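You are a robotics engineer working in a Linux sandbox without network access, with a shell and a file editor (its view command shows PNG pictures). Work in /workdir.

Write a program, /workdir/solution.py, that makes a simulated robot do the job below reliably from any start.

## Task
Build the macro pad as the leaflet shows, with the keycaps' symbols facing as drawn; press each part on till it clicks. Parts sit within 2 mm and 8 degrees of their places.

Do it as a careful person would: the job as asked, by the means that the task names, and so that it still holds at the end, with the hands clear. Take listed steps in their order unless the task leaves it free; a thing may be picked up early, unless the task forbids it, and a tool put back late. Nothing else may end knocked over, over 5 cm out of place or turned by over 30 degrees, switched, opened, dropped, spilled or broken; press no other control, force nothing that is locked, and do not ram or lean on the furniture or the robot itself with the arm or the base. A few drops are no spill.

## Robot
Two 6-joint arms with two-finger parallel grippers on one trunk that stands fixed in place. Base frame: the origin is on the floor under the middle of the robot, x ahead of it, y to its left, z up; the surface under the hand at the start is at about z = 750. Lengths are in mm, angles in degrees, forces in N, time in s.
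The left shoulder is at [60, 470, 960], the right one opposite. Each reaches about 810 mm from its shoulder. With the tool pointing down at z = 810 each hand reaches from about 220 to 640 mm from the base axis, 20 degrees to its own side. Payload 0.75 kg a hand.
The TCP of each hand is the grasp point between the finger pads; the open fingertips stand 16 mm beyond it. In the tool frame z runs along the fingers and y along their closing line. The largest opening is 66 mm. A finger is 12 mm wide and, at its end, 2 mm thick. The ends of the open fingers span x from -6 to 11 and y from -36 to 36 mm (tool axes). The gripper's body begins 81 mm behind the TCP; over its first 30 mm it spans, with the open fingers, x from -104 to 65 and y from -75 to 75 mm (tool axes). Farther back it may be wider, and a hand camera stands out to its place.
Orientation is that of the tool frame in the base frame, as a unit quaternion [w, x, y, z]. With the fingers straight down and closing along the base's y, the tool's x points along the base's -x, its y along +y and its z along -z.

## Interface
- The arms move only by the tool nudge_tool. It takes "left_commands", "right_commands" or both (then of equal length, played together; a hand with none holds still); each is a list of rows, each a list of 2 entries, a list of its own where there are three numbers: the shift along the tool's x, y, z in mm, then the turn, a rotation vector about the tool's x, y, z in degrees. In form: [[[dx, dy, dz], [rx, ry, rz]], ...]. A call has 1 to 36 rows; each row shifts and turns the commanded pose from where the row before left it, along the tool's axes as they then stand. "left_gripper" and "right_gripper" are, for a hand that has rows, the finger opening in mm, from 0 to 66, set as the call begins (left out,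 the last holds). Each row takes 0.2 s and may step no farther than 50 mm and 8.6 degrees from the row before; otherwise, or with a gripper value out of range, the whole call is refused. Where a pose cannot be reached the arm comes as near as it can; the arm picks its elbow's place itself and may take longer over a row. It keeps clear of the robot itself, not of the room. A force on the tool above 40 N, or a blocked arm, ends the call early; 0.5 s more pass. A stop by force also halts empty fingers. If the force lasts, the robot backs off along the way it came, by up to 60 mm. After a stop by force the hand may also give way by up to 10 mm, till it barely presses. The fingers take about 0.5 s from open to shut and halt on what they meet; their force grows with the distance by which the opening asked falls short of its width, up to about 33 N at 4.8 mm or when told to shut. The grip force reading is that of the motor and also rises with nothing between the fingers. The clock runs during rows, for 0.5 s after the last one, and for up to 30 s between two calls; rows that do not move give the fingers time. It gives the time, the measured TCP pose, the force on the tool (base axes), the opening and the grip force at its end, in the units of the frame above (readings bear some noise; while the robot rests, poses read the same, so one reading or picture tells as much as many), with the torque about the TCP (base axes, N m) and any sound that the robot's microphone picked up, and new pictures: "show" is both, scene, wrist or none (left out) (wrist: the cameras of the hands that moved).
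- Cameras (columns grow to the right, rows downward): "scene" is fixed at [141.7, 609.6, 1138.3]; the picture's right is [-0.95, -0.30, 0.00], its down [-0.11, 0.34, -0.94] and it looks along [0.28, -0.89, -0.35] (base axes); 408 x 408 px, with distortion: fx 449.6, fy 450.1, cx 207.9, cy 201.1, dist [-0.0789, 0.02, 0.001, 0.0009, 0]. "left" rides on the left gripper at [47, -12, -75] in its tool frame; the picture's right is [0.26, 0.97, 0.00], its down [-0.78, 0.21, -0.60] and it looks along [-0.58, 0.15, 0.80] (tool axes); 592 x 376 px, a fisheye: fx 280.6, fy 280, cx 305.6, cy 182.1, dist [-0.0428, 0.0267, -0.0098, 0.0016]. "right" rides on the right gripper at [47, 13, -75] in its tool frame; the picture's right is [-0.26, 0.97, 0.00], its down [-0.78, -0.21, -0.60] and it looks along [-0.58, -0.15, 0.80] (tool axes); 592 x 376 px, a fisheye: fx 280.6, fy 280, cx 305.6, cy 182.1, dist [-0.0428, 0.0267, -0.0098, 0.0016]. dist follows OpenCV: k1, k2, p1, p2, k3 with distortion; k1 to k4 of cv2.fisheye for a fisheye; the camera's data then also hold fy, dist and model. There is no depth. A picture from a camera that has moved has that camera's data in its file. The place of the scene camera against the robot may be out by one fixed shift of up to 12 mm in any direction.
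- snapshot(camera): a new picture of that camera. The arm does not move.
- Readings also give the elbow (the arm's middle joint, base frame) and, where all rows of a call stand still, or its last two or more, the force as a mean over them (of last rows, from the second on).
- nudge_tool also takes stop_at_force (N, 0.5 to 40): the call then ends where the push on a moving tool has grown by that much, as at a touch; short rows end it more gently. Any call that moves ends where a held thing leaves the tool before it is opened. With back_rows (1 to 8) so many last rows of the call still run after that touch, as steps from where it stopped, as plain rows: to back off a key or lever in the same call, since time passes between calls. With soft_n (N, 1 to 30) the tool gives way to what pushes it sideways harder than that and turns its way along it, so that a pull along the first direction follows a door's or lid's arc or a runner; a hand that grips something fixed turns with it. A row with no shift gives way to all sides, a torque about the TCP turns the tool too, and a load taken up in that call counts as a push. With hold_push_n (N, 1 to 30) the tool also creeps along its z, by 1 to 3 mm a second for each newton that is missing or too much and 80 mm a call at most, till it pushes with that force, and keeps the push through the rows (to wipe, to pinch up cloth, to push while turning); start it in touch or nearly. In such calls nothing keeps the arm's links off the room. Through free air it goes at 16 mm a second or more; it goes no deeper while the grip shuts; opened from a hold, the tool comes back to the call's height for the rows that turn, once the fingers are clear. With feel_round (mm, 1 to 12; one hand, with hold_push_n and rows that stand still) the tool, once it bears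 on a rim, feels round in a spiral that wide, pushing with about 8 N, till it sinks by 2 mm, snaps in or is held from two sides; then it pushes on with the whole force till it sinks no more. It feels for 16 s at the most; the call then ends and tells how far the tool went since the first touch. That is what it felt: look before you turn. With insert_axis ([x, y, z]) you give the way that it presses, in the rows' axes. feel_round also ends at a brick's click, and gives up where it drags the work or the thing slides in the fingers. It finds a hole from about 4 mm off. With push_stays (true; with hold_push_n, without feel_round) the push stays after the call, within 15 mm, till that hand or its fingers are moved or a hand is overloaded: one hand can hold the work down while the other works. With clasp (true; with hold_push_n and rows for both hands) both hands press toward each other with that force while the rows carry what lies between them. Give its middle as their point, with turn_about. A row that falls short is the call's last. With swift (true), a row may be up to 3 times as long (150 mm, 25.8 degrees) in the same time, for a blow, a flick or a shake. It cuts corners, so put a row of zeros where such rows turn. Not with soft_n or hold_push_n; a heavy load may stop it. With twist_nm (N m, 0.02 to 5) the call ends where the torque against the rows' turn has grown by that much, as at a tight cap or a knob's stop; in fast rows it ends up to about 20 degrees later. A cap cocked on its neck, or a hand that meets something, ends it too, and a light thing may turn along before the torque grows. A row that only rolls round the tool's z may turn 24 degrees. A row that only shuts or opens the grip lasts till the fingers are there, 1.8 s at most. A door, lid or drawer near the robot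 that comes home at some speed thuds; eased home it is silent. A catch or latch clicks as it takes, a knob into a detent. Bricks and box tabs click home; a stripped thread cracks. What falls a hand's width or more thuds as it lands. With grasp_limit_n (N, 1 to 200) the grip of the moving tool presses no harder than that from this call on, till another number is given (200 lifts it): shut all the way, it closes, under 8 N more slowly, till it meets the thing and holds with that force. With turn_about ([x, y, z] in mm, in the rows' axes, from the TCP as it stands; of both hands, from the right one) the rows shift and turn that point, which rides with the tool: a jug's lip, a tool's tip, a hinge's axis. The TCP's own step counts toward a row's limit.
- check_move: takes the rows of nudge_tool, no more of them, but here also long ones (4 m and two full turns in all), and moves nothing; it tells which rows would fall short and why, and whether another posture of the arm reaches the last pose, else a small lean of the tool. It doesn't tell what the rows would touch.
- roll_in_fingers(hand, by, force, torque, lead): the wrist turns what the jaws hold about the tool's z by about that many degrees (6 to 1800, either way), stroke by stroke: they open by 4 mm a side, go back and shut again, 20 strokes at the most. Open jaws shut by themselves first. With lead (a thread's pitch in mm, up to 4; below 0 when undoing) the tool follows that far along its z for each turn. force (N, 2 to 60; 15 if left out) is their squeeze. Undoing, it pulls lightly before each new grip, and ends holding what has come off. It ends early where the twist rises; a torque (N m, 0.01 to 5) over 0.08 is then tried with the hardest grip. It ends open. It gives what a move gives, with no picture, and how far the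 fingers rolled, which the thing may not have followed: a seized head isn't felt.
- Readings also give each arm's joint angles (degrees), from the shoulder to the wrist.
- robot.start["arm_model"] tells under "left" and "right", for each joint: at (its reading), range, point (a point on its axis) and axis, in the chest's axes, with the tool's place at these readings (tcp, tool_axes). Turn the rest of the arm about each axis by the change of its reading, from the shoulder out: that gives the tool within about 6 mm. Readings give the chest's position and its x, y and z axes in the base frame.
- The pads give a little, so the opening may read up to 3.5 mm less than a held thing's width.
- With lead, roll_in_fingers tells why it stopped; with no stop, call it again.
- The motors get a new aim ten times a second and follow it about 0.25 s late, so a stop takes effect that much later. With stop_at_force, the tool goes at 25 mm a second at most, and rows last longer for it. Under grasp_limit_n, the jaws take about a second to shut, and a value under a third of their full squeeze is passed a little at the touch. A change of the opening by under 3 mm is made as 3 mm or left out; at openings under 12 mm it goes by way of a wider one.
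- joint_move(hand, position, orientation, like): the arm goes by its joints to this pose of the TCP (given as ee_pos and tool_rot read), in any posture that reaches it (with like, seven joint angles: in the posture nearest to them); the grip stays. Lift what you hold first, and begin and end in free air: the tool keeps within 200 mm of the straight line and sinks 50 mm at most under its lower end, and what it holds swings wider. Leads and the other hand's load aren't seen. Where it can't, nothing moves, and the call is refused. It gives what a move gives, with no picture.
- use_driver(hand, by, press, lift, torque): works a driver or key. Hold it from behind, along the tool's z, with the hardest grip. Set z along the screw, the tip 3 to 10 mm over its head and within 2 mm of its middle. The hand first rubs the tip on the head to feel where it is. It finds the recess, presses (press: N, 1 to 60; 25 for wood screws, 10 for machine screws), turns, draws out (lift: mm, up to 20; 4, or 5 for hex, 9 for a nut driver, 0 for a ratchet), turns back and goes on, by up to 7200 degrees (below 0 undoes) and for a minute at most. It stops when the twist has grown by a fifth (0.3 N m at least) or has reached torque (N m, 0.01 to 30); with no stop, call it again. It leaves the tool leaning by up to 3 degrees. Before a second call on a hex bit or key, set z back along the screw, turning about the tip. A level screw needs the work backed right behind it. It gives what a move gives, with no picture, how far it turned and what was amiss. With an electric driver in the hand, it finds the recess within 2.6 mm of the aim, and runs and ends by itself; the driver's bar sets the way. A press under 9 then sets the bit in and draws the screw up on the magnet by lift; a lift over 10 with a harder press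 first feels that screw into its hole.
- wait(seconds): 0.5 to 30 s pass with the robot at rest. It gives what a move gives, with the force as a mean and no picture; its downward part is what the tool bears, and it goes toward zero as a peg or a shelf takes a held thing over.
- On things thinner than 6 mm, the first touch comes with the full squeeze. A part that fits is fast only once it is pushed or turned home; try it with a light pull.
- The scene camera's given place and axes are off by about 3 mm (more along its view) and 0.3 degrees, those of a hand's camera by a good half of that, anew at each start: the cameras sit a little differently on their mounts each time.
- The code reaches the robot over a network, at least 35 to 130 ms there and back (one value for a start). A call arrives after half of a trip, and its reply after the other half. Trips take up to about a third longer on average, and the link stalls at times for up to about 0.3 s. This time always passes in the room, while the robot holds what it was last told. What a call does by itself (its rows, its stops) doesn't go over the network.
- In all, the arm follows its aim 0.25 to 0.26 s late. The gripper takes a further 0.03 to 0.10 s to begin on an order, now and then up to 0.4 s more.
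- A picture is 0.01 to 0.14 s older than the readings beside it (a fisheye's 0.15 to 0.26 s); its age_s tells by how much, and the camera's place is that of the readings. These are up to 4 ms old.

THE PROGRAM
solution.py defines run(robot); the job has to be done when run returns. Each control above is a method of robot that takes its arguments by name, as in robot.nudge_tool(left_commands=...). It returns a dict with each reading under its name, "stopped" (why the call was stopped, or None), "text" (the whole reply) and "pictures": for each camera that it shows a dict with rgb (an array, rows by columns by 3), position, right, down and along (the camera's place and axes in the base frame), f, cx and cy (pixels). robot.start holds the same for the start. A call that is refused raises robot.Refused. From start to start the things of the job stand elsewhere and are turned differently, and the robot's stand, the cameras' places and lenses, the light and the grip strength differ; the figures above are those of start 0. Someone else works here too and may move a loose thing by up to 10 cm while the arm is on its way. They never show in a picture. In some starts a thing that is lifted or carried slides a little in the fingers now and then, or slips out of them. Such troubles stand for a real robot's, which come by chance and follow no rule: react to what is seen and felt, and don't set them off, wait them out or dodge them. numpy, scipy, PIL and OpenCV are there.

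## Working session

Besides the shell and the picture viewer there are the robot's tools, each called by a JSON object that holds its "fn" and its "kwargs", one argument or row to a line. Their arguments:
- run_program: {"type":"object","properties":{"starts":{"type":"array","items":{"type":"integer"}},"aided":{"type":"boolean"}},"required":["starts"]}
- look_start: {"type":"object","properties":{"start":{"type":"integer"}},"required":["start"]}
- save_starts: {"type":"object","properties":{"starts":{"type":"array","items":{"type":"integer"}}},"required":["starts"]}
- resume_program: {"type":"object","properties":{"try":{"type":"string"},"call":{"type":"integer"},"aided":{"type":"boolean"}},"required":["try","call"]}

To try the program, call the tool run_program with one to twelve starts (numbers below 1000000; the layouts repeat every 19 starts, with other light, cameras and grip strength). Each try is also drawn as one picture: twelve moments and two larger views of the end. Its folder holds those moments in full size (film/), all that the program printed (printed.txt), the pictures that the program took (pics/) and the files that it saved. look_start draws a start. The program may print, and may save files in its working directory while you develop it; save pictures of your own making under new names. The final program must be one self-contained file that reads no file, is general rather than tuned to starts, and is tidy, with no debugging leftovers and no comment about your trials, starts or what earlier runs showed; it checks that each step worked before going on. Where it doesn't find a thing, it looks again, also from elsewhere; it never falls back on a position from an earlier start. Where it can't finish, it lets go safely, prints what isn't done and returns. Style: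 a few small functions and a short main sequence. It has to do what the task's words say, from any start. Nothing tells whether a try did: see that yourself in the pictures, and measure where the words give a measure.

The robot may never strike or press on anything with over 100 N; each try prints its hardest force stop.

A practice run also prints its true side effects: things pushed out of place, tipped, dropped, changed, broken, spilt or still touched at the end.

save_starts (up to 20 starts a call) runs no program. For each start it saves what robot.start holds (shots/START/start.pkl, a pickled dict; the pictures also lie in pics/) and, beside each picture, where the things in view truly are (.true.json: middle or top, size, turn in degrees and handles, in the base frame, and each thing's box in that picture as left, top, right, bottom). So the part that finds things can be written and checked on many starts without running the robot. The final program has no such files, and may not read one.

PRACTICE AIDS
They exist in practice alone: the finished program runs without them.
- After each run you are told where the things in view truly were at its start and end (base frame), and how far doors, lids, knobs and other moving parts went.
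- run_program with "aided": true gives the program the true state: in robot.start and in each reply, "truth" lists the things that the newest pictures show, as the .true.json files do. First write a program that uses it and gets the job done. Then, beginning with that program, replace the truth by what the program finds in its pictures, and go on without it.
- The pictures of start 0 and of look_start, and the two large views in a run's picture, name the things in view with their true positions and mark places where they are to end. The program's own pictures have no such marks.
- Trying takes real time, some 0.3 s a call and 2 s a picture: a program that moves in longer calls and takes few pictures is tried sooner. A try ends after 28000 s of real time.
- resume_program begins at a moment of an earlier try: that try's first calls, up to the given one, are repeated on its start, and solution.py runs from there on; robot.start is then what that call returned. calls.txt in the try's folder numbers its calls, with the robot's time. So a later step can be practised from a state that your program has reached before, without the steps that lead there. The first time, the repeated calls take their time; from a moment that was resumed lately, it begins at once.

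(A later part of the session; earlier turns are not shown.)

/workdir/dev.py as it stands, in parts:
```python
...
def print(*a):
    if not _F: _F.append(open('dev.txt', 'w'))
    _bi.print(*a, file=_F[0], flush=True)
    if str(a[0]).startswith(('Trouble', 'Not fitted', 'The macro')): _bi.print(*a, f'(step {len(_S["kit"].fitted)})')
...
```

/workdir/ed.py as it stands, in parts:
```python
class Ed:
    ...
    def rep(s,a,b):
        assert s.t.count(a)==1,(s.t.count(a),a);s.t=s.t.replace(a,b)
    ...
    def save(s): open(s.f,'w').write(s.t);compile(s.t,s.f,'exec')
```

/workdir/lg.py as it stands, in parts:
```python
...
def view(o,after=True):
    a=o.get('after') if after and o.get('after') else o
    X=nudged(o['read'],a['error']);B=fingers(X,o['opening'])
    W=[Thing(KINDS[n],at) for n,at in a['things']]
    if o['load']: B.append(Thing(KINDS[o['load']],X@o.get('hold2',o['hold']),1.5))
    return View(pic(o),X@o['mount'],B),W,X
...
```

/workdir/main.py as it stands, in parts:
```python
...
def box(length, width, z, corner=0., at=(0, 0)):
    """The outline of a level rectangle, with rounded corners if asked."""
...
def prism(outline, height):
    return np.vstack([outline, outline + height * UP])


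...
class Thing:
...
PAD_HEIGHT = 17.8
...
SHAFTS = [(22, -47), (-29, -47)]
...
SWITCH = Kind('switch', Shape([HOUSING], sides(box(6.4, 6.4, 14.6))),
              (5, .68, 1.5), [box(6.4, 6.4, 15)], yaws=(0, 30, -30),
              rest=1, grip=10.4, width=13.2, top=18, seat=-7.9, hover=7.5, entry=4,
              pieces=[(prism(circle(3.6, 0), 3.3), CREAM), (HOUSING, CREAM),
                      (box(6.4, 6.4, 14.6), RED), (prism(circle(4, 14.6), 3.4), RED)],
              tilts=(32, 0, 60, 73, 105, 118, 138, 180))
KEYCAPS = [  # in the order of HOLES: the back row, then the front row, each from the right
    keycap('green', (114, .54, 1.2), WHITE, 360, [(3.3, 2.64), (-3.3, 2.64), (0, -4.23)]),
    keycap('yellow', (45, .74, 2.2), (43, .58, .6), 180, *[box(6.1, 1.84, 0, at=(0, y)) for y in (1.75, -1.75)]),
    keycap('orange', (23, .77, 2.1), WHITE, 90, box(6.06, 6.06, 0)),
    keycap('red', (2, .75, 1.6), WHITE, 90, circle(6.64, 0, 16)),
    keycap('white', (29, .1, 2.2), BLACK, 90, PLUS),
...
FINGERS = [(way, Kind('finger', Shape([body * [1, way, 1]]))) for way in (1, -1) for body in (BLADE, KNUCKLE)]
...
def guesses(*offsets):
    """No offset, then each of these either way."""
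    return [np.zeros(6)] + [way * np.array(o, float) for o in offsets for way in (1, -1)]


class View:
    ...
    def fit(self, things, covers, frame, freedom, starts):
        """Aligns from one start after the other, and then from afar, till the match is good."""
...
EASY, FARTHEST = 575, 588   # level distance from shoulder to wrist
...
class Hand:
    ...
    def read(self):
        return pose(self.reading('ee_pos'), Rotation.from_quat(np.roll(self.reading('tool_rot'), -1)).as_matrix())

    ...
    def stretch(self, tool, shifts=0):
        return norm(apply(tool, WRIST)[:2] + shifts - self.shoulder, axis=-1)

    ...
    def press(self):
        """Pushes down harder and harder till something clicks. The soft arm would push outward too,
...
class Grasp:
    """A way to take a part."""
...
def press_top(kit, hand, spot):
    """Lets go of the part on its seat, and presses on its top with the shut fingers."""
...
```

```bash
cd /workdir; sed -n 800,1160p main.py
```

```text
    for hand, aims in plans.items():
        options[hand.side + '_commands'] = hand.rows(aims)
        if opening is not None:
            options[hand.side + '_gripper'] = float(opening)
    reply = hand.robot.nudge_tool(**options)
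    for hand in plans:
        hand.take(reply)
    if 'out of reach' in reply['text']:
        for hand in plans:
            hand.relax()
        if not touching:
            raise Trouble('a pose was out of reach')
    if reply['stopped'] and not touching:
        raise Trouble(f'a move was stopped ({reply["stopped"]})')
    return reply


# ---------------------------------------------------------------------------------- the kit

# Where a hand looks for the pad (x, y to its own side), and then, from the pad, for the rest.
PAD_VIEWS = [(400, 160), (450, 40), (340, 40), (450, 280), (300, 280)]
PART_VIEWS = [[(-10, 60), (-60, 160), (25, 160)], [(25, 220), (-60, 220), (-100, 40), (70, 60), (-20, 120)]]


class Kit:
    """Where the board, the pad and the parts are, and what is done."""

    def __init__(self, robot):
        self.hands = [Hand(robot, 'right'), Hand(robot, 'left')]
        self.pad, self.board = Thing(PAD, pose((TABLE + 8 + PAD_HEIGHT) * UP)), None
        self.loose, self.fitted, self.steps = [], [], list(STEPS)
        self.home = None            # where the board was at first
        self.stands = None          # the parts that lay ready on stands, in the pad's frame
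        self.known = []             # the loose parts that should still lie as they were measured
        self.tried = []             # the tool poses of earlier grasps

    @property
    def floor(self):
        return self.pad.place[2] - PAD_HEIGHT

    @property
    def slid(self):
        return (self.board.place - self.home) * [1, 1, 0]

    @property
    def built(self):
        return [self.pad] + self.fitted

    @property
    def things(self):
        return self.built + self.loose + ([self.board] if self.board else [])

    @property
    def holder(self):
        return next((hand for hand in self.hands if hand.load), None)

    def seat(self, kind, spot):
        return self.pad.at @ pose([*spot, kind.seat])

    def missing(self):
        """The kinds of the parts that are still to be fitted and have not been found."""
        kinds = [kind for kind, _ in self.steps]
        for part in self.loose:
            kinds.remove(part.kind)
        return kinds

    def crowding(self, tool, opening, but=None):
        """By how much a hand in this pose would come too near to anything."""
        points = hand_points(opening)
        margin, points = 1.2 + norm(points - TIP, axis=1) / 35, apply(tool, points)
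        x, _, z = apply(inv(self.board.at), points + self.slid).T
        table, leaflet = z + 8, 125 + z / 2 - x
        room = np.min([table, leaflet] + [t.clearance(points) for t in self.things if t is not but], axis=0)
        return max((margin - room).max(), 0)

    def make_way(self, hand):
        for other in self.hands:
            if other is not hand:
                other.park(self.floor)

    def visit(self, hand, tool, opening=None):
        """Takes one hand to a pose over the board, with the other one out of its way."""
        self.make_way(hand)
        hand.travel(tool, self.floor, None if hand.load else opening)

    def look_from(self, hand, place):
        """A picture from this place, or from as near to it as the arm reaches."""
        self.visit(hand, hand.drawn_in(pose([max(place[0], 270), *place[1:]], hand.slant()), EASY), 55)
        return hand.photograph()

    def search(self, view, kind, near):
        others = [t for t in self.loose + self.fitted if t in self.loose or t.kind is kind]
        return Search(view, kind, near.middle, self.board, self.pad, [t for t in others if t is not near])

    def register(self, hand, view, things, turn, rise=3, wide=False):
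        """Corrects the hand's pose by these things in its picture, if they match. After a long way
        the hand may be farther off, so the search can be made wide."""
        frame = pose(apply(hand.true(), 30 * UP))
        offsets = np.kron([[6], [11]], np.eye(6)[:2]) if wide else []
        match, move = view.fit(things, view.blockers, frame, [4, 4, rise] + [turn] * 3, guesses(*offsets))
        if match > FAIR:
            hand.correct(view, inv(move))
        return match > FAIR

    def orient(self, hand):
        """A picture by which a hand in a new posture finds where it truly is."""
        view = hand.photograph()
        self.register(hand, view, self.built + self.loose, 1.5, wide=True)
        return view

    def measure(self, view, group):
        """The match and the move that bring a group of things onto the picture."""
        first = group[0]
        covers = view.blockers + [t for t in self.things if t not in group]
        ray = first.middle - view.at[:3, 3]
        rise = 1 if first.kind in (PAD, SWITCH) else .01
        if first.kind in KNOBS or first in self.loose and norm(ray[:2]) > -ray[2] / 2:
            rise = 4
        if tilt_of(first.at) > 15:
            at = self.search(view, first.kind, first).slide(first.at, 10)[1]
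            starts = [gap(at, first.at), np.zeros(6)]
            return view.fit(group, covers, pose(first.middle), (3, 3, rise, 2, 2, 4), starts)
        starts = guesses(*3 * np.eye(6)[:2])
        if first.kind in [SWITCH] + KEYCAPS + KNOBS:
            starts = [view.colour_offset(first, self.board), np.zeros(6)]
        return view.fit(group, covers, first.at, (3, 3, rise, .01, .01, 6), starts)

    def look(self, hand, group):
        """Measures where a group of things lies against the hand, if it is about where it was."""
        view, first = hand.photograph(), group[0]
        high = hand.true()[2, 3] > self.floor + 65
        if first is self.board:
            self.register(hand, view, self.things, 3, wide=True)
        else:   # one small part tells too little about the height
            self.register(hand, view, self.built + self.loose, .6, 1 if first is self.pad or high else .01, high)
        match, move = self.measure(view, group)
        if match < FAIR and first is self.pad and self.spot_pad(view):     # a push has dragged it along
            match, move = self.measure(view, group)
        if match < (FAIR if first is self.pad or high and first.kind is not DISPLAY else POOR):
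            raise Trouble(f'the {first.kind.name} is not where it was')
        if match > FAIR:
            seen = apply(move, first.middle)
            way = seen - view.at[:3, 3]
            glare = first.kind in KNOBS and norm(way[:2]) < -way[2] / 2     # it changes a knob's size
            level = pose((way / way[2] if glare else UP) * (first.middle - seen)[2])
            if not glare:
                hand.correct(view, level)
            carry(group, level @ move)
        return view

    def survey(self):
        """Finds the pad, the board and all parts that are still to be fitted."""
        pad = self.pad.at
        self.board, self.loose = None, []
        for hand in self.hands:
            hand.tracks = []
        self.find_pad()
        views = self.look_round()
        if self.home is None:
            self.home, self.known = self.board.place, self.loose
            self.stands = moved([t for t in self.loose if t.kind in (SWITCH, DISPLAY)], inv(self.pad.at))
        known = self.known + moved(self.known, self.pad.at @ inv(pad))
        strange = [t for t in self.loose if not any(self.same(t, k) for k in known)]
        self.loose = [t for t in self.loose if t not in strange]
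        self.known = list(self.loose)
        for kind in self.missing():
            self.hunt(kind, [t.middle for t in strange if t.kind is kind] + self.suspects(kind, views))

    def look_round(self):
        """Finds the board and the upright parts on it, and gives the pictures."""
        views, sightings, sure = [], [], False
        for places in PART_VIEWS:
            for hand, (x, y) in itertools.product(self.hands, places):
                first = not hand.tracks
                if first or places is PART_VIEWS[0] or not sure:
                    view = self.look_from(hand, apply(self.pad.at, [x, y * hand.way, 115]))
                    if self.anchor(hand, view) if first else self.register(hand, view, self.things, 1.5, wide=True):
                        views.append(view)
                        sightings += self.sight(view)
                        sure = self.choose(sightings)
                        self.square_up(views, [part for _, part in sightings])
        if not self.board or not all(hand.tracks for hand in self.hands):
            raise Trouble('the board was not found')
        return views

    def squared(self, part):
        """Of the poses in which the part is the same, the one that is turned least against the pad."""
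        turn = yaw_of(inv(self.pad.at) @ part.at)
        return part.at @ upright(0, (wrapped(turn, part.kind.symmetry) if part.kind.symmetry else 0) - turn)

    def same(self, a, b):
        return a.kind is b.kind and (np.abs(gap(self.squared(a), self.squared(b))) < [6, 6, 6, 12, 12, 12]).all()

    def hunt(self, kind, places):
        """Looks from above at these places for a part that has fallen or been moved."""
        found = []
        for place in places:
            if len(found) < 5 and all(f[0] < .75 and norm((place - f[2])[:2]) > 14 for f in found):
                found.append((*self.inspect(kind, place), place))
        if found:
            self.accept(*max(found, key=lambda f: f[0])[:2])

    def suspects(self, kind, views):
        """The places where such a part seems to lie, the likeliest first."""
        searches = [self.search(view, kind, Thing(kind, view.at)) for view in views]
        rough = [search.poses(place, self.floors(place))[0]
                 for search in searches for place in search.spots(self.board, self.pad)[:4]]
        rough = [self.weigh(score, Thing(kind, at)) for score, at in rough]
        return [part.middle for score, part in sorted(rough, key=lambda r: -r[0]) if score > 0]

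    def weigh(self, score, part):
        """A find beside the board counts for less, and for nothing if the part is as dark as the table."""
        return score * (1 if self.board.aside(part.middle) < 0 else .7 * (part.kind is not DISPLAY)), part

    def floors(self, place):
        """The heights on which something near this place may lie."""
        tops = [(self.floor - 8, -99)] + [(t.place[2] + t.kind.top, t.aside(place)) for t in [self.board] + self.built]
        lowest = max(z for z, aside in tops if aside < -8)
        return {round(z, 1) for z, aside in tops if aside < 8 and z >= lowest}

    def inspect(self, kind, place):
        """Looks from above at how a part lies near this place. Gives a score and the part."""
        hand = min(self.hands, key=lambda h: h.stretch(pose(place, h.slant())))
        self.visit(hand, hand.drawn_in(pose([max(place[0], 270), *place[1:]], hand.slant()), EASY), 55)
        search = self.search(self.orient(hand), kind, Thing(kind, pose(place)))
        return self.weigh(*search.locate(place, self.floors(place)))

    def accept(self, score, part):
        if score > .5:
            self.loose.append(part)
            self.known.append(part)

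    def pad_in(self, view):
        places = [t.at for t in view.candidates(PAD, self.floor)[:10] + [self.pad]]
        return view.best_of(self.built, places, [], (10, 10, 10, 4, 4, 6), .68 if self.fitted else GOOD)

    def spot_pad(self, view):
        """Takes the pad to be where this picture shows it, if it does."""
        at = self.pad_in(view)
        if at is not None:
            carry(self.built, upright([*at[:2, 3], self.pad.place[2]], yaw_of(at)) @ inv(self.pad.at))
        return at is not None

    def find_pad(self):
        for (x, y), hand in itertools.product(PAD_VIEWS, self.hands):
            if self.spot_pad(self.look_from(hand, [x, y * hand.way, TABLE + 215])):
                return
        raise Trouble('the pad was not found')

    def anchor(self, hand, view):
        """Ties a hand whose error is not known yet to the pad, if that is in the picture."""
        at = self.pad_in(view)
        if at is not None:
            hand.correct(view, self.pad.at @ inv(at))
        return at is not None

    def find_board(self, view):
        """A rail alone leaves open where along it the board lies, so several places are tried."""
        rough = [t for t in view.candidates(BOARD, self.floor)
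                 if (np.abs(apply(inv(t.at), self.pad.place)[:2]) < [130, 200]).all()]
        places = [t.at @ pose([x, 0, 0]) for t in rough[:3] for x in range(-60, 61, 20)]
        at = view.best_of(rough[:1], places, self.built, (10, 10, .01, .01, .01, 4), .92)
        return None if at is None else Thing(BOARD, at)

    def sight(self, view):
        """All in this picture that may be a part, each with its match."""
        self.board = self.board or self.find_board(view)
        sightings = []
        for kind in dict(self.steps if self.board else ()):
            for part in list(filter(self.on_mat, view.candidates(kind, self.floor, self.board)))[:30]:
                match, move = view.align([part], view.blockers + self.built, part.at, LEVEL, least=30)
                carry([part], move)
                if match > FAIR and view.shows(apply(part.at, kind.shape.solid), view.blockers).mean() > .9:
                    sightings.append((match, part))
        return sightings

    def choose(self, sightings):
        """Takes the best sightings for the parts, and tells whether all are found beyond doubt."""
        self.loose, worst = [], 0
        for match, part in sorted(sightings, key=lambda s: -s[0]):
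            if part.kind in self.missing() and all(norm(t.place - part.place) > 13 for t in self.loose):
                self.loose.append(part)
                worst = match
        return self.board and not self.missing() and (worst > .72 or not self.loose)

    def on_mat(self, part):
        on_board, on_pad = (np.abs(apply(inv(t.at), part.place)[:2]) for t in (self.board, self.pad))
        return (on_board < [115, 238]).all() and (on_pad > [62, 80]).any()

    def square_up(self, views, parts):
        """Turns and shifts all that was found so that, on the whole, the hands are where they read."""
        true, read = np.array([t for hand in self.hands for t in hand.tracks])[..., :3, 3].swapaxes(0, 1)
        a, b = ((p - p.mean(0)) @ [1, 1j, 0] for p in (true, read))
        move = upright(read.mean(0), np.angle(np.vdot(a, b), deg=True)) @ pose(-true.mean(0))
        carry({*self.things, *parts, *views, *(b for view in views for b in view.blockers)}, move)
        for hand in self.hands:
            hand.tracks = [(move @ true, read) for true, read in hand.tracks]
            hand.error = gap(*hand.tracks[-1]) if hand.tracks else hand.error


# ----------------------------------------------------------------------------------- the job

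@dataclass(eq=False)
class Grasp:
    """A way to take a part."""
    hand: Hand
    part: Thing
    at: np.ndarray          # the part's pose, out of those in which it is the same
    tool: np.ndarray
    opening: float
    cost: float
    lean: np.ndarray = None     # the tool's axes at the seat; None if the part is only to be turned
    then: tuple = ()            # where the tool goes next


def tool_for(kind, at, lean):
    """The tool's pose that holds a part at this pose, with the lower corner of the tips just past its middle."""
    past = lean[:, 0] * [1, 1, 0]
    return at @ pose(kind.grip * UP + past / norm(past) - lean @ TIP, lean)


def fitting_grasps(kit, part, spot):
    """The ways to take the part so that it can be fitted."""
    kind = part.kind
    for hand in kit.hands:
        for lean, yaw in itertools.product(hand.leans(kind), range(0, 360, kind.symmetry or 30)):
            at = kit.squared(part) @ upright(0, yaw)
            take, put = (tool_for(kind, M, lean) for M in (at, kit.seat(kind, spot)))
            if abs(take[2, 1]) < .26 and tilt_of(take) > 135 and max(map(hand.stretch, (take, put))) < FARTHEST:
                cost = max(map(hand.effort, (take, put))) + norm(gap(take, put)[3:]) / (2 if kind is SWITCH else 1)
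                for play in (11, 7.5):
                    if kit.crowding(take, kind.width + play, part) < .5:
                        yield Grasp(hand, part, at, take, kind.width + play, cost - play, lean, (put,))
                        break


def turning_grasps(kit, part):
    """The ways to take the part anyhow. The best let the hand set it down the most upright."""
    kind, R = part.kind, part.at[:3, :3]
    lowest = apply(part.at, kind.corners)[:, 2].min()
    turn = wrapped(yaw_of(inv(part.at) @ kit.pad.at), kind.symmetry or 1)
    for hand, swing, tilt in itertools.product(kit.hands, range(0, 360, 15), (-42, -25, 0, 30)):
        axes = rot((swing + yaw_of(R[:, 1:])) * UP) @ hand.slant(tilt)
        tool = pose(part.middle - axes @ (BLADE[:2].mean(0) - 3 * UP), axes)
        tool = shifted(tool, max(lowest + 1.7 - apply(tool, BLADE[:2])[:, 2].min(), 0) * UP)
        across = np.abs(axes[:, 1] @ R)
        skew = np.degrees(np.arccos(min(across[:2].max() if kind.symmetry else norm(across[:2]), 1)))
        left = min(off_rest(kind, hand.slant(t) @ axes.T @ R) for t in PUT_TILTS)
        cost = hand.effort(tool) + left + 2 * skew + abs(tilt) / 6 + abs(hand.roll(tool) + turn / 2) / 10
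        width = np.ptp(kind.shape.solid @ R.T @ axes[:, 1])
        for play in (9, 5) if hand.stretch(tool) < FARTHEST and width < 55 else ():
            crowding = 30 * kit.crowding(tool, width + play, part) + 4 * kit.crowding(tool, width + play + 8, part)
            yield Grasp(hand, part, part.at, tool, width + play, cost + crowding - 2 * play)


def off_rest(kind, axes):
    return abs(tilt_of(axes) - kind.tilts[0])


def best_grasp(kit, grasps):
    """The cheapest grasp that the arm can reach. One that was tried before counts as dearer."""
```

```bash
cd /workdir; sed -n 1160,1501p main.py; cat dev.py
```

```text
    """The cheapest grasp that the arm can reach. One that was tried before counts as dearer."""
    def cost(grasp):
        return grasp.cost + 40 * sum(distance(grasp.tool, tool) < 20 for tool in kit.tried)

    for grasp in sorted(grasps, key=cost)[:12]:
        kit.make_way(grasp.hand)
        if grasp.hand.reaches([grasp.tool, *grasp.then], kit.floor):
            return grasp


def pairs(kit):
    """The steps that are left, each with a loose part for it. Fallen parts come first."""
    parts = sorted(kit.loose, key=lambda part: (tilt_of(part.at) < 15 and kit.pad.aside(part.place) > 0,
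                                                -norm(part.place - kit.pad.place)))
    for kind, spot in kit.steps:
        part = next((p for p in parts if p.kind is kind), None)
        if part:
            parts.remove(part)
            yield part, spot


def least_stretch(kit, part, spot, shifts):
    """How far an arm has to stretch for a part and its seat, for each of these shifts of the board."""
    free, crowded = [], []
    for hand in kit.hands:
        for lean in hand.leans(part.kind):
            take, put = (tool_for(part.kind, at, lean)
                         for at in (pose(part.place, kit.pad.at[:3, :3]), kit.seat(part.kind, spot)))
            palm = apply(take, PALM)
            near = (kit.pad.aside(palm[palm[:, 2] < kit.pad.place[2] + 26]) < 0).any()
            (crowded if near else free).append(np.maximum(hand.stretch(take, shifts), hand.stretch(put, shifts)))
    return np.min(free or crowded, axis=0)


def bring_within_reach(kit):
    """Slides the board no farther than it takes for the arms to reach every part and its seat."""
    shifts = np.vstack([[0, 0], np.mgrid[-70:-9:5, -90:91:5].reshape(2, -1).T - kit.slid[:2]])
    worst = np.max([least_stretch(kit, part, spot, shifts) for part, spot in pairs(kit)], axis=0)
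    best = np.argmin(norm(shifts, axis=1) + 10 * (worst - EASY).clip(0))
    if worst[0] > max(worst[best], EASY) + 7:
        slide_board(kit, np.r_[shifts[best], 0])


def holds_rail(hand):
    return abs(hand.reading('opening') - RAIL_WIDTH) < 4


def take_rail(kit, hand):
    """Grips a free stretch of the rail on the hand's side. Its height hardly shows, so a miss is tried lower."""
    def room(spot):
        return min([norm(t.place - spot[:3, 3]) - t.kind.shape.radius for t in kit.loose] + [40])

    spot = max((kit.board.at @ pose([x, RAIL_Y * hand.way, 0]) for x in range(-70, 11, 5)), key=room)
    tool = spot @ pose(-DOWN @ TIP, DOWN)
    hand.travel(tool, kit.floor, RAIL_WIDTH + 16)
    kit.look(hand, [kit.board])
    hand.go(shifted(tool, 20 * UP), stride=10)
    for height in (3, -5):
        hand.settle(TIP, spot[:3, 3] + height * UP, (1, 3, 1.5))
        hand.grip(0, GENTLE)
        if holds_rail(hand):
            return
        hand.grip(RAIL_WIDTH + 16)
    raise Trouble('a rail of the board was missed')


def drag(hands, by):
    """Moves the hands level and together, though they trail their aims. Gives how far they came."""
    def done():
        return ([hand.read()[:3, 3] for hand in hands] - starts) * [1, 1, 0]

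    starts = np.array([hand.read()[:3, 3] for hand in hands])
    # An arm that pushes outward would also bear down, and jam the board on the table.
    play({hand: [hand.beside(4 * (hand.outward() @ by) / norm(by) * UP)] * 2 for hand in hands})
    for _ in range(5):
        count = int(norm(by - done(), axis=1).max() / 4)
        if count > 1:
            play({hand: [shifted(hand.aim, way * (k + 1) / count) for k in range(count)]
                  for hand, way in zip(hands, by - done())})
    play({hand: [hand.beside(0)] * 2 for hand in hands})
    return done().mean(0)


def slide_board(kit, by):
    """Takes the board by both rails and slides it over the table."""
    try:
        for hand in kit.hands:
            take_rail(kit, hand)
        play({hand: [hand.aim] * 3 for hand in kit.hands}, 0, grasp_limit_n=FIRM)
        carry(kit.things, pose(drag(kit.hands, by)))
        if not all(map(holds_rail, kit.hands)):
            raise Trouble('a rail of the board has slipped out')
    finally:
        play({hand: [hand.aim] * 3 for hand in kit.hands}, RAIL_WIDTH + 16)
        for hand in kit.hands:
            hand.rise(kit.floor + CLEAR)


def close_in(kit, hand, part, hold, tolerance):
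    """Brings the open fingers round the part, so that it has this pose in the tool frame."""
    hand.go(shifted(part.at @ inv(hold), 14 * UP), stride=10)
    for _ in range(4):
        kit.look(hand, [part])
        goal = apply(part.at @ inv(hold), TIP)
        if hand.within(goal - apply(hand.true(), TIP), 1.3 * tolerance):
            break
        hand.settle(TIP, goal, tolerance)


def pick(kit, grasp):
    """Takes a part, and checks by the opening that it sits right between the fingers."""
    hand, part, kind = grasp.hand, grasp.part, grasp.part.kind
    part.at, hold = grasp.at, inv(grasp.tool) @ grasp.at
    kit.known = [t for t in kit.known if t is not part]
    kit.tried.append(grasp.tool)
    kit.visit(hand, grasp.tool, grasp.opening)
    if grasp.lean is not None and norm(gap(grasp.tool, grasp.then[0])[3:]) < 20:
        kit.look(hand, [part])
    else:
        kit.orient(hand)
        hand.go(shifted(grasp.tool, 32 * UP), stride=10)
        kit.look(hand, [part])
    for _ in range(3):
        close_in(kit, hand, part, hold, np.array([1, 1.5, 1] if grasp.lean is None else [.35, 1, .8]))
        hand.grip(0, GENTLE)
        wider = hand.reading('opening') - kind.width
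        if hand.reading('opening') > 8 if grasp.lean is None else abs(wider) < .8:
            kit.loose.remove(part)
            hand.hold = inv(hand.true()) @ part.at
            hand.hold[1, 3] -= apply(hand.hold, kind.grip * UP)[1]
            hand.load, hand.lean, hand.clicked = part, grasp.lean, False
            return hand
        hand.grip(grasp.opening)
        hold = hold @ pose(-np.sign(wider) * UP)
    raise Trouble(f'the {kind.name} was not gripped')


def bring_over(kit, hand, spot):
    """Brings the held part just over its seat, looking at both on the way."""
    def tool(height):
        seat = kit.seat(kind, spot)
        askew = np.degrees(np.cross(hand.lean @ hand.hold[:3, 2], UP)) + [SAG * hand.way, 0, 0]
        axes = seat[:3, :3] @ rot(askew * max(1 - 2 / (norm(askew) + 1e-9), 0)) @ hand.lean
        return pose(seat[:3, 3] + (height + 2) * UP - DRIFT * hand.outward() - axes @ apply(hand.hold, 2 * UP), axes)

    def look():
        if hand.check_hold(kit.look(hand, kit.built)) < FAIR:
            hand.lean = None
            raise Trouble(f'the {kind.name} does not lie right in the fingers')

    kind = hand.load.kind
    kit.visit(hand, tool(0))
    look()
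    hand.go(tool(kind.hover + 14), stride=10)
    for _ in range(4):
        look()
        foot = apply(hand.hold, 2 * UP)
        goal, tolerance = apply(tool(kind.hover), foot), np.array([.5, .5, 1.2])
        if hand.within(goal - apply(hand.true(), foot), 1.5 * tolerance):
            break
        hand.settle(foot, goal, tolerance)


def off_seat(kit, hand, spot):
    """Where the held part is from its seat."""
    return apply(inv(kit.seat(hand.load.kind, spot)) @ hand.true() @ hand.hold, 2 * UP) - 2 * UP


def engaged(kit, hand, spot):
    """Whether the held part is seen to be in its hole or on its pin. A knob slides easily
    in the fingers, so it is looked for along its shaft."""
    view, kind = kit.look(hand, kit.built), hand.load.kind
    seat, match = kit.seat(kind, spot), 0
    if kind in KNOBS:
        match, move = view.fit([Thing(kind, seat)], view.blockers[:len(FINGERS)], seat, (.7, .7, 3, 1, 1, 2),
                               np.outer([3, 0, 6, 9, 12], np.eye(6)[2]))
    if match > .68:
        hand.hold = inv(hand.true()) @ move @ seat
    elif hand.check_hold(view) < FAIR:
        return False
    *aside, height = off_seat(kit, hand, spot)
    return norm(aside) < 2 and height < kind.entry and tilt_of(hand.true() @ hand.hold) < 10


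def let_go(hand):
    hand.load = None
    hand.grip(min(hand.reading('opening') + 11, 66))


def press_top(kit, hand, spot):
    """Lets go of the part on its seat, and presses on its top with the shut fingers."""
    def top(over):
        return apply(kit.seat(kind, spot), (height + kind.top + over) * UP)

    kind, height = hand.load.kind, max(off_seat(kit, hand, spot)[2], 1)
    let_go(hand)
    for _ in range(3):
        if not hand.clicked:
            hand.rise(top(10)[2] - (hand.true()[:3, :3] @ TIP)[2])
            hand.grip(0)
            kit.look(hand, kit.built)
            hand.settle(TIP, top(1), (1, 1, 1))
            hand.press()


def press_home(kit, hand, spot):
    """Sets the held part on its seat, presses it on till it clicks, and lets go of it."""
    kind = hand.load.kind
    bring_over(kit, hand, spot)
    hand.feel_in()
    if not hand.clicked and engaged(kit, hand, spot):
        hand.press() if kind in KEYCAPS else press_top(kit, hand, spot)
    if not hand.clicked:
        if kind in KEYCAPS + KNOBS:     # it may have tilted in the fingers
            hand.lean = None
        raise Trouble(f'the {kind.name} did not click')
    kit.fitted.append(Thing(kind, kit.seat(kind, spot)))
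    kit.steps.pop(0)
    if hand.load:
        let_go(hand)
    hand.rise(kit.floor + CLEAR - 10)


def free_places(kit, kind):
    """Places on the mat with room round them, from which a hand can take a part to its seat, with their costs."""
    places = apply(kit.board.at, np.mgrid[-70:71:14, -200:201:16, 0:1].reshape(3, -1).T)
    room = np.min([t.aside(places) for t in kit.built + kit.loose + moved(kit.stands, kit.pad.at)], axis=0)
    seat = kit.seat(*kit.steps[0])
    stretch = np.min([norm(places[:, :2] - hand.shoulder, axis=1).clip(hand.stretch(tool_for(kind, seat, hand.slant())))
                      for hand in kit.hands], axis=0)
    costs = 3 * (32 - room).clip(0) + (stretch - 540).clip(0) + (290 - places[:, 0]).clip(0)
    return zip(costs, places)


def resting_tools(kit, hand):
    """The tool poses that set the held part down, the best first: upright, turned right and clear of all else."""
    kind, options = hand.load.kind, []
    tilts = sorted(PUT_TILTS, key=lambda tilt: off_rest(kind, hand.slant(tilt) @ hand.hold[:3, :3]))[:2]
    places = sorted(free_places(kit, kind), key=lambda p: p[0] + norm(p[1] - hand.true()[:3, 3]) / 10)[:12]
    stands = [t for t in moved(kit.stands, kit.pad.at) if t.kind is kind is DISPLAY]
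    for tilt, swing in itertools.product(tilts, range(-180, 180, 15)):
        axes = kit.pad.at[:3, :3] @ hand.slant(tilt, swing) @ hand.hold[:3, :3]
        turn = abs(wrapped(yaw_of(axes) - yaw_of(kit.pad.at), kind.symmetry or 1))
        if kind is SWITCH:  # it comes to lie aslant, and is best taken if it leans toward the robot
            turn = abs(wrapped(yaw_of(-axes[:, 2:]) - 20 * hand.way)) / 4
        cost = off_rest(kind, axes) + turn * (tilt_of(axes) < 50) + abs(swing) / 10
        for extra, place in [(0, stands[0].place)] if stands and tilt_of(axes) < 50 else places:
            tool = resting(kind, axes, place, kit.floor) @ inv(hand.hold)
            options.append((cost + extra + hand.effort(tool), tool))
    options = sorted(options, key=lambda option: option[0])[:150]
    opening = hand.reading('opening') + 11
    return [tool for _, tool in sorted(options, key=lambda o: o[0] + 30 * kit.crowding(o[1], opening))]


def set_down(kit, hand):
    """Sets the held part down where it can be taken better, and looks at how it has come to lie."""
    kind, tools = hand.load.kind, resting_tools(kit, hand)
    kit.make_way(hand)
    tool = next((tool for tool in tools[:40:2] if hand.reaches([tool], kit.floor)), tools[0])
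    kit.visit(hand, tool)
    kit.orient(hand)
    hand.go(shifted(tool, 14 * UP), stride=10)
    view = hand.photograph()
    kit.register(hand, view, kit.built + kit.loose, .6, 1)
    hand.check_hold(view)
    lowest = min(apply(hand.hold, kind.corners), key=lambda corner: apply(hand.true(), corner)[2])
    hand.settle(lowest, np.r_[apply(tool, lowest)[:2], kit.floor - .5], (2, 2, .8))
    let_go(hand)
    kit.accept(*kit.inspect(kind, apply(tool @ hand.hold, kind.shape.middle)))


def take_next(kit):
    """Takes the next part so that it can be fitted, turning it over first if it lies wrong. Gives the hand."""
    kind = kit.steps[0][0]
    for _ in range(5):
        if not any(part.kind is kind for part in kit.loose):
            raise Trouble(f'the {kind.name} was not found')
        bring_within_reach(kit)
        part, spot = next(pairs(kit))
        grasp = best_grasp(kit, fitting_grasps(kit, part, spot)) or best_grasp(kit, turning_grasps(kit, part))
        if not grasp:
            raise Trouble(f'the {kind.name} is out of reach')
        hand = pick(kit, grasp)
        if hand.lean is not None:
            return hand
        set_down(kit, hand)
    raise Trouble(f'the {kind.name} could not be turned right')


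def do_step(kit):
    press_home(kit, kit.holder or take_next(kit), kit.steps[0][1])


def recover(kit, failures):
    """Finds everything anew, unless a part is still held. If that lies wrong or keeps failing, it is set down."""
    for hand in kit.hands:
        if hand.load:
            hand.grip(0, GENTLE)
        if hand.reading('finger_force') > 4 and not hand.load or hand.reading('opening') < 7:
            let_go(hand)
        hand.rise(kit.floor + CLEAR - 10)
    if not kit.holder:
        kit.survey()
    elif failures % 3 == 0 or kit.holder.lean is None:
        set_down(kit, kit.holder)


def persist(kit, action, tries):
    """Does the action, looking round anew after each mishap. Tells whether it got done."""
    for failures in range(tries):
        try:
            if failures:
                recover(kit, failures)
            action(kit)
            return True
        except (Trouble, kit.hands[0].robot.Refused) as trouble:
            print('Trouble:', trouble)
    return False


def slide_back(kit):
    if norm(kit.slid) > 25:
        slide_board(kit, -kit.slid - [4, 0, 0])


def clear_hands(kit):
    for hand in kit.hands:
        if hand.load:
            set_down(kit, hand)
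        hand.park(kit.floor)


def run(robot):
    kit = Kit(robot)
    if persist(kit, Kit.survey, 2):
        while kit.steps and persist(kit, do_step, 9):
            pass
        persist(kit, clear_hands, 2)
        persist(kit, slide_back, 3)
    persist(kit, clear_hands, 2)
    left = ', '.join(kind.name for kind, _ in kit.steps)
    print(f'Not fitted: {left}.' if left else 'The macro pad is built.')


# ================================================================= DEV APPENDIX
import pickle as _pk, time as _tm, os as _os, builtins as _bi, random as _rd, traceback as _tb
np.set_printoptions(suppress=True, precision=2, linewidth=220)
cv2.setNumThreads(1)
_LOG = []; _F = []
def print(*a):
    if not _F: _F.append(open('dev.txt', 'w'))
    _bi.print(*a, file=_F[0], flush=True)
    if str(a[0]).startswith(('Trouble', 'Not fitted', 'The macro')): _bi.print(*a, f'(step {len(_S["kit"].fitted)})')
def _near(reply, p, name=None):
    T = [t for t in reply.get('truth') or [] if name is None or name in t['name']]
    if not T: return ''
    t = min(T, key=lambda t: norm(np.array(t['centre']) - p))
    return f"{t['name']} {t['centre']} yaw {t['yaw']} tilt {t['tilt']}"
def _wrap(owner, name, after=None, before=None):
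    f = getattr(owner, name) if not isinstance(owner, dict) else owner[name]
    def g(*a, **k):
        if before: before(*a, **k)
        r = f(*a, **k)
        if after: after(r, *a, **k)
        return r
    if isinstance(owner, dict): owner[name] = g
    else: setattr(owner, name, g)
_S = dict(fit=0, shifts=0, calls=0)
def _fit(r, *a, **k): _S['fit'] = r[0]; _S.setdefault('fits', []).append(round(float(r[0]), 2))
_wrap(View, 'fit', _fit)
def _photo(v, h):
    v.hand = h; _S['fits'] = []
    pic = dict(h.reply['pictures'][h.side]); pic['rgb'] = cv2.imencode('.png', pic['rgb'])[1]
    _LOG.append(dict(h=h.side, n=_S['calls'], pic=pic, read=h.read(), error=h.error.copy(), mount=h.mount, opening=h.reading('opening'),
                     load=h.load and h.load.kind.name, hold=None if h.hold is None else h.hold.copy(), clock=h.reply['clock'], truth=h.reply.get('truth'),
                     things=[(t.kind.name, t.at.copy()) for t in _S['kit'].things], fitted=len(_S['kit'].fitted)))
_wrap(Hand, 'photograph', _photo)
_wrap(Kit, '__init__', lambda r, k, robot: _S.update(kit=k))
_wrap(Hand, 'calibrate', lambda r, h, p: print('  mount', h.side, round(h.mount_match, 2)))
_look0 = Kit.look
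def _look(kit, h, group):
    try: return _look0(kit, h, group)
    finally:
        _LOG[-1]['after'] = dict(error=h.error.copy(), things=[(t.kind.name, t.at.copy()) for t in kit.things])
        print(f'  look#{len(_LOG)-1} c{_S["calls"]} t={h.reply["clock"]:.0f}', _S['fits'], 'err', h.error.round(1), group[0].kind.name, group[0].place.round(1), round(yaw_of(group[0].at), 1), 'tip', (apply(h.true(), TIP) - group[0].place).round(1) if not h.load else '')
Kit.look = _look
def _rel(h): return gap(inv(_S['kit'].seat(*_S['kit'].steps[0])) @ h.true() @ h.hold @ pose(2 * UP)).round(1) - [0, 0, 2, 0, 0, 0]
def _hold(q, h, v):
    _LOG[-1]['hold2'] = h.hold.copy(); P = h.true() @ h.hold
    print('     hold', round(q, 2), _rel(h), 'tip', apply(inv(h.hold), TIP).round(1), 'open', h.reading('opening'), 'tool', gap(h.true(), _S['kit'].pad.at @ pose(axes=h.lean))[3:].round(1) if h.lean is not None else '', _near(h.reply, P[:3, 3] + 8 * UP))
_wrap(Hand, 'check_hold', _hold)
_wrap(Hand, 'shift', lambda *a, **k: _S.update(shifts=_S['shifts'] + 1))
_wrap(Hand, 'settle', lambda r, h, p, g, t: print('     settle', _S['shifts'], (g - apply(h.true(), p)).round(2), 'lag', gap(h.aim, h.read())[:3].round(1)), lambda *a: _S.update(shifts=0))
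def _sight(r, k, v):
    _LOG[-1]['after'] = dict(error=v.hand.error.copy(), things=[(t.kind.name, t.at.copy()) for t in k.things])
    print(f'  sight#{len(_LOG)-1} c{_S["calls"]}', v.hand.side, _S['fits'], 'board', k.board is not None, 'seen', len(r), 'missing before', len(k.missing()), v.hand.error.round(1))
_wrap(Kit, 'sight', _sight)
def _survey(r, k):
    print('SURVEY', [(t.kind.name[:7], *t.place[:2].round().astype(int).tolist(), round(yaw_of(t.at))) for t in [k.pad, k.board] + k.loose], 'floor', round(k.floor, 1), [h.error.round(1) for h in k.hands], 'MISSING', [x.name for x in k.missing()])
_wrap(Kit, 'survey', _survey)
_play0 = play
def play(plans, opening=None, **k):
    _S['calls'] += 1; h = list(plans)[0]; t0 = h.reply['clock']
    reply = _play0(plans, opening, **k)
    for l in reply['text'].split('\n'):
        if not l.startswith(('left_', 'right_', 'clock', 'chest', 'left joints', 'right joints', 'stops so far')) and l.strip() and '.png' not in l: print('   TEXT', l[:200])
    if ('hold_push_n' in k or 'stop_at_force' in k) and h.load:
        print('  PUSH', f'c{_S["calls"]}', h.load.kind.name, round(k['stop_at_force']) if 'stop_at_force' in k else 'feel', _rel(h), h.reading('contact_force'), h.reading('opening'), 'dt', round(reply['clock'] - t0, 1), 'clicked', h.clicked)
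    elif 'stop_at_force' in k: print('  TOP', f'c{_S["calls"]}', round(k['stop_at_force']), (apply(h.true(), TIP) - apply(_S['kit'].seat(*_S['kit'].steps[0]), _S['kit'].steps[0][0].top * UP)).round(1), h.reading('contact_force'), 'clicked', h.clicked)
    if len(plans) > 1: print('  BOTH', [(h.reading('ee_pos'), h.reading('contact_force'), h.reading('opening')) for h in plans])
    return reply
_grip0 = Hand.grip
def _grip(h, opening, force=FIRM):
    z = h.read()[:3, 3]
    _grip0(h, opening, force)
    if opening == 0 and h.reading('opening') > 1 and not h.load: print('  GRIP', h.side, h.reading('opening'), h.reading('finger_force'), 'moved', (h.read()[:3, 3] - z).round(1), 'tip', apply(inv(_S['part'].at) @ h.true(), TIP).round(2), _near(h.reply, _S['part'].middle))
    elif opening == 0 and h.load: print('  SQUEEZE', h.reading('opening'), h.reading('finger_force'))
Hand.grip = _grip
def _relax(r, h):
    _S['calls'] += 1; print('  RELAX', gap(h.read(), h.aim).round(1), h.reading('contact_force'), h.reply['stopped'])
_wrap(Hand, 'relax', _relax)
def _d(h, T): return f"{h.side} tilt {np.degrees(np.arcsin(T[2, 0])):.0f} stretch {h.stretch(T):.0f} roll {h.roll(T):.0f} at {T[:3, 3].round()}"
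def _p(t): return f"{t.kind.name} {t.middle.round(1)} tilt {tilt_of(t.at):.0f} yaw {yaw_of(t.at):.0f}"
def _before_pick(kit, g):
    _S['part'] = g.part
    print('=====', len(kit.fitted), _p(g.part), f'c{_S["calls"]}', 'FIT' if g.lean is not None else 'TURN', _d(g.hand, g.tool), 'open', round(g.opening), 'cost', round(g.cost), 'crowd', round(kit.crowding(g.tool, g.opening, g.part), 1))
_wrap(globals(), 'pick', None, _before_pick)
_wrap(globals(), 'set_down', None, lambda kit, h: print('SET DOWN', f'c{_S["calls"]}'))
_wrap(globals(), 'resting_tools', lambda r, kit, h: print('   put', _d(h, r[0]), _p(Thing(h.load.kind, r[0] @ h.hold))))
_wrap(globals(), 'recover', None, lambda kit, n: print('RECOVER', n, f'c{_S["calls"]}'))
_wrap(Hand, 'reaches', lambda r, h, T, f: r or print('   unreachable', _d(h, T[0])))
def _inspect(r, k, kind, place):
    h = [h for h in k.hands if h.side == _LOG[-1]['h']][0]
    _LOG[-1]['after'] = dict(error=h.error.copy(), things=[(t.kind.name, t.at.copy()) for t in k.things + [r[1]]]); _LOG[-1]['place'] = place
    print(f'  INSPECT#{len(_LOG)-1} c{_S["calls"]} t={h.reply["clock"]:.0f}', _S['fits'], np.round(place), 'score', round(r[0], 2), _p(r[1]), '|', _near(h.reply, r[1].middle))
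_wrap(Kit, 'inspect', _inspect)
def _orient(v, k, h):
    _LOG[-1]['after'] = dict(error=h.error.copy(), things=[(t.kind.name, t.at.copy()) for t in k.things])
    print(f'  orient#{len(_LOG)-1} c{_S["calls"]}', _S['fits'], 'err', h.error.round(1), 'roll', round(h.roll(h.read())), h.reading('joint angles')[-1])
_wrap(Kit, 'orient', _orient)
_wrap(Kit, 'hunt', None, lambda k, kind, views: print('HUNT', kind.name))
_wrap(globals(), 'slide_board', lambda r, kit, by: print('SLID', kit.slid), lambda kit, by: (print('SLIDE', by), _S.update(part=kit.board)))
_wrap(globals(), 'engaged', lambda r, kit, h, spot: print('  ENGAGED', r, _S['fits'], _rel(h), 'tip', apply(inv(h.hold), TIP).round(1)))
def _start(): return int(_os.getcwd().split('start')[-1])
def _setup(): pass
_run = run
def run(robot):
    t = _tm.process_time(); _setup()
    try: _run(robot)
    except Exception: print(_tb.format_exc()); raise
    finally:
        _pk.dump(_LOG, open('log.pkl', 'wb')); print('cpu', round(_tm.process_time() - t))
```

```bash
cd /workdir; cp main.py main_v8.py; awk 'length>120{print FILENAME":"FNR": "length}' main.py; cat ed.py; python - <<'E'
import ast,re,collections
src=open('/workdir/main.py').read()
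t=ast.parse(src)
names=collections.Counter(re.findall(r'[A-Za-z_][A-Za-z_0-9]*',src))
defs=set()
for n in ast.walk(t):
    if isinstance(n,(ast.FunctionDef,ast.ClassDef)): defs.add(n.name)
    if isinstance(n,ast.Name) and isinstance(n.ctx,ast.Store): defs.add(n.id)
    if isinstance(n,ast.Attribute) and isinstance(n.ctx,ast.Store): defs.add(n.attr)
    if isinstance(n,ast.arg): defs.add(n.arg)
print([d for d in defs if names[d]<2])
# unused args
for f in ast.walk(t):
    if isinstance(f,ast.FunctionDef):
        used={n.id for n in ast.walk(f) if isinstance(n,ast.Name) and isinstance(n.ctx,ast.Load)}
        st={n.id for n in ast.walk(f) if isinstance(n,ast.Name) and isinstance(n.ctx,ast.Store)}|{a.arg for a in f.args.args}
        u=[s for s in st-used if s not in('_','self')]
        if u: print(f.name,u)
E
```

```text
main.py:235: 123
main.py:790: 124
class Ed:
    def __init__(s,f='main.py'): s.f=f;s.t=open(f).read()
    def rep(s,a,b):
        assert s.t.count(a)==1,(s.t.count(a),a);s.t=s.t.replace(a,b)
    def between(s,a,b,new):
        assert s.t.count(a)==1,(s.t.count(a),a);i=s.t.index(a);j=s.t.index(b,i+1);s.t=s.t[:i]+new+s.t[j:]
    def save(s): open(s.f,'w').write(s.t);compile(s.t,s.f,'exec')
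['run']
```

```bash
cd /workdir; python - <<'E'
from ed import Ed
e=Ed()
e.rep("""           pieces=[(prism(box(114, 150, 0), -PAD_HEIGHT), None)] + [(prism(box(8, 8, 0, at=s), 14), None) for s in SHAFTS])""",
"""           pieces=[(prism(box(114, 150, 0), -PAD_HEIGHT), None)]
           + [(prism(box(8, 8, 0, at=shaft), 14), None) for shaft in SHAFTS])""")
e.rep("""        for tilts, offsets in [((1, 1.5), slid), ((6, 4), [*tilted, *slid])][kind is SWITCH:]:
            match, move = view.fit([part], view.blockers[:len(FINGERS)], pinch, (.4, 1.5, .4, *tilts, 2), guesses(*offsets))
""","""        level, loose = ((1, 1.5), slid), ((6, 4), [*tilted, *slid])
        for tilts, offsets in [loose] if kind is SWITCH else [level, loose]:
            match, move = view.fit([part], view.fingers, pinch, (.4, 1.5, .4, *tilts, 2), guesses(*offsets))
""")
e.rep("""view.fit([Thing(kind, seat)], view.blockers[:len(FINGERS)], seat,""","""view.fit([Thing(kind, seat)], view.fingers, seat,""")
e.rep("""    def project(self, points):
""","""    @property
    def fingers(self):
        return self.blockers[:len(FINGERS)]

    def project(self, points):
""")
e.rep("""        hand.press() if kind in KEYCAPS else press_top(kit, hand, spot)
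""","""        if kind in KEYCAPS:
            hand.press()
        else:
            press_top(kit, hand, spot)
""")
e.rep("""                for play in (11, 7.5):
                    if kit.crowding(take, kind.width + play, part) < .5:
                        yield Grasp(hand, part, at, take, kind.width + play, cost - play, lean, (put,))
""","""                for room in (11, 7.5):
                    if kit.crowding(take, kind.width + room, part) < .5:
                        yield Grasp(hand, part, at, take, kind.width + room, cost - room, lean, (put,))
""")
e.rep("""        for play in (9, 5) if hand.stretch(tool) < FARTHEST and width < 55 else ():
            crowding = 30 * kit.crowding(tool, width + play, part) + 4 * kit.crowding(tool, width + play + 8, part)
            yield Grasp(hand, part, part.at, tool, width + play, cost + crowding - 2 * play)
""","""        for room in (9, 5) if hand.stretch(tool) < FARTHEST and width < 55 else ():
            crowding = 30 * kit.crowding(tool, width + room, part) + 4 * kit.crowding(tool, width + room + 8, part)
            yield Grasp(hand, part, part.at, tool, width + room, cost + crowding - 2 * room)
""")
e.save()
E
grep -h INSPECT runs/03[5-9]*/dev.txt runs/040*/dev.txt | sed 's/.*score/score/' | sort -k2 -n | awk '$2>0.42 && $2<0.72' | cut -c1-190
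```

```text
score 0.43 switch [ 322.  -125.9  757.4] tilt 138 yaw -96 | blue keycap [395.0, -129.0, 764.0] yaw -90.0 tilt 0
score 0.43 switch [ 375.  -145.9  762.3] tilt 180 yaw 179 | blue keycap [477.0, -203.0, 764.0] yaw -90.0 tilt 0
score 0.43 switch [321.5  43.8 757.5] tilt 139 yaw 0 | key switch [425.0, 38.0, 777.0] yaw -89.0 tilt 0
score 0.43 switch [322.5  44.2 757.4] tilt 138 yaw -95 | key switch [444.0, 95.0, 768.0] yaw -90.0 tilt 0
score 0.43 switch [374.9 -19.  761.4] tilt 138 yaw -89 | key switch [525.0, 20.0, 768.0] yaw -90.0 tilt 0
score 0.44 switch [ 322.6 -166.5  757.8] tilt 139 yaw 90 | yellow keycap [395.0, -178.0, 764.0] yaw -90.0 tilt 0
score 0.44 switch [321.7 -57.3 765.5] tilt 139 yaw 0 | blue keycap [395.0, -129.0, 764.0] yaw -90.0 tilt 0
score 0.44 switch [322.6 -60.8 765.6] tilt 139 yaw -94 | blue keycap [395.0, -129.0, 764.0] yaw -90.0 tilt 0
score 0.44 switch [322.7  38.3 765.7] tilt 138 yaw -93 | key switch [425.0, 38.0, 777.0] yaw -89.0 tilt 0
score 0.44 switch [374.7 -14.4 761.4] tilt 138 yaw 93 | key switch [525.0, 20.0, 768.0] yaw -90.0 tilt 0
score 0.46 switch [ 375.3 -183.9  761.4] tilt 138 yaw -92 | blue keycap [477.0, -203.0, 764.0] yaw -90.0 tilt 0
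score 0.46 switch [322.   45.6 765.4] tilt 138 yaw -179 | key switch [425.0, 38.0, 777.0] yaw -89.0 tilt 0
score 0.46 switch [322.  -57.3 765.3] tilt 140 yaw -0 | blue keycap [395.0, -129.0, 764.0] yaw -90.0 tilt 0
score 0.46 switch [323.2 -51.6 765.7] tilt 138 yaw -94 | blue keycap [395.0, -129.0, 764.0] yaw -90.0 tilt 0
score 0.46 switch [323.9  50.3 765.4] tilt 136 yaw -94 | key switch [425.0, 38.0, 777.0] yaw -89.0 tilt 0
score 0.46 switch [373.1  18.4 761.4] tilt 138 yaw 92 | key switch [525.0, 20.0, 768.0] yaw -90.0 tilt 0
score 0.47 switch [ 375.7 -217.1  762.4] tilt 179 yaw -1 | blue keycap [477.0, -203.0, 764.0] yaw -90.0 tilt 0
score 0.47 switch [319.7  76.  765.5] tilt 138 yaw 0 | key switch [425.0, 38.0, 777.0] yaw -89.0 tilt 0
score 0.47 switch [321.7  -0.5 765.2] tilt 122 yaw 2 | key switch [425.0, 0.0, 777.0] yaw -89.0 tilt 0
score 0.47 switch [323.3 -54.4 765.5] tilt 139 yaw -95 | blue keycap [395.0, -129.0, 764.0] yaw -90.0 tilt 0
score 0.47 switch [372.2  36.1 761.5] tilt 138 yaw 2 | key switch [525.0, 20.0, 768.0] yaw -90.0 tilt 0
score 0.48 switch [322.5  -3.7 758.5] tilt 179 yaw -91 | blue keycap [395.0, -129.0, 764.0] yaw -90.0 tilt 0
score 0.49 switch [321.8  71.3 765.6] tilt 138 yaw 180 | key switch [425.0, 38.0, 777.0] yaw -89.0 tilt 0
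score 0.5 switch [322.5  33.7 766.2] tilt 179 yaw -89 | key switch [425.0, 38.0, 777.0] yaw -89.0 tilt 0
score 0.5 switch [330.3   4.4 759. ] tilt 139 yaw 180 | key switch [435.0, 8.0, 777.0] yaw -90.0 tilt 0
score 0.52 switch [322.1  32.2 765.4] tilt 138 yaw 95 | key switch [425.0, 38.0, 777.0] yaw -89.0 tilt 0
score 0.54 switch [ 221.6 -217.4  755.2] tilt 118 yaw -1 | blue keycap [328.0, -204.0, 764.0] yaw -90.0 tilt 0
score 0.63 display [248.5  48.7 756.8] tilt 43 yaw -1 | key switch [375.0, 55.0, 768.0] yaw -90.0 tilt 0
score 0.63 display [527.4 124.7 759.4] tilt 40 yaw 0 | key switch [462.0, 131.0, 768.0] yaw -90.0 tilt 0
score 0.65 display [248.2  58.  756.6] tilt 43 yaw -0 | key switch [375.0, 55.0, 768.0] yaw -90.0 tilt 0
score 0.66 display [248.8  56.6 756.7] tilt 42 yaw 0 | key switch [375.0, 55.0, 768.0] yaw -90.0 tilt 0
score 0.67 display [497.   37.9 756.6] tilt 46 yaw -179 | key switch [435.0, 55.0, 768.0] yaw -90.0 tilt 0
score 0.67 display [529.2  47.8 759.4] tilt 41 yaw -162 | key switch [462.0, 61.0, 768.0] yaw -90.0 tilt 0
score 0.68 display [ 249.8 -141.8  759.3] tilt 44 yaw -58 | blue keycap [354.0, -197.0, 764.0] yaw -90.0 tilt 0
score 0.68 display [ 252.4 -185.1  759.6] tilt 43 yaw -58 | blue keycap [354.0, -197.0, 764.0] yaw -90.0 tilt 0
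score 0.68 display [ 253.2 -148.5  759.7] tilt 34 yaw 116 | blue keycap [354.0, -197.0, 764.0] yaw -90.0 tilt 0
score 0.68 display [ 256.6 -143.5  759.6] tilt 36 yaw 162 | blue keycap [355.0, -197.0, 764.0] yaw -90.0 tilt 0
score 0.68 display [497.1  38.5 756.7] tilt 46 yaw -180 | key switch [435.0, 55.0, 768.0] yaw -90.0 tilt 0
score 0.69 display [497.1 116.  756.7] tilt 47 yaw -178 | key switch [435.0, 125.0, 768.0] yaw -90.0 tilt 0
score 0.69 display [497.2 -32.6 756.8] tilt 47 yaw -179 | key switch [435.0, 20.0, 768.0] yaw -90.0 tilt 0
score 0.69 display [497.2 117.3 756.7] tilt 47 yaw -180 | key switch [435.0, 125.0, 768.0] yaw -90.0 tilt 0
score 0.71 display [ 254.7 -194.3  759.4] tilt 42 yaw -56 | blue keycap [355.0, -197.0, 764.0] yaw -90.0 tilt 0
```

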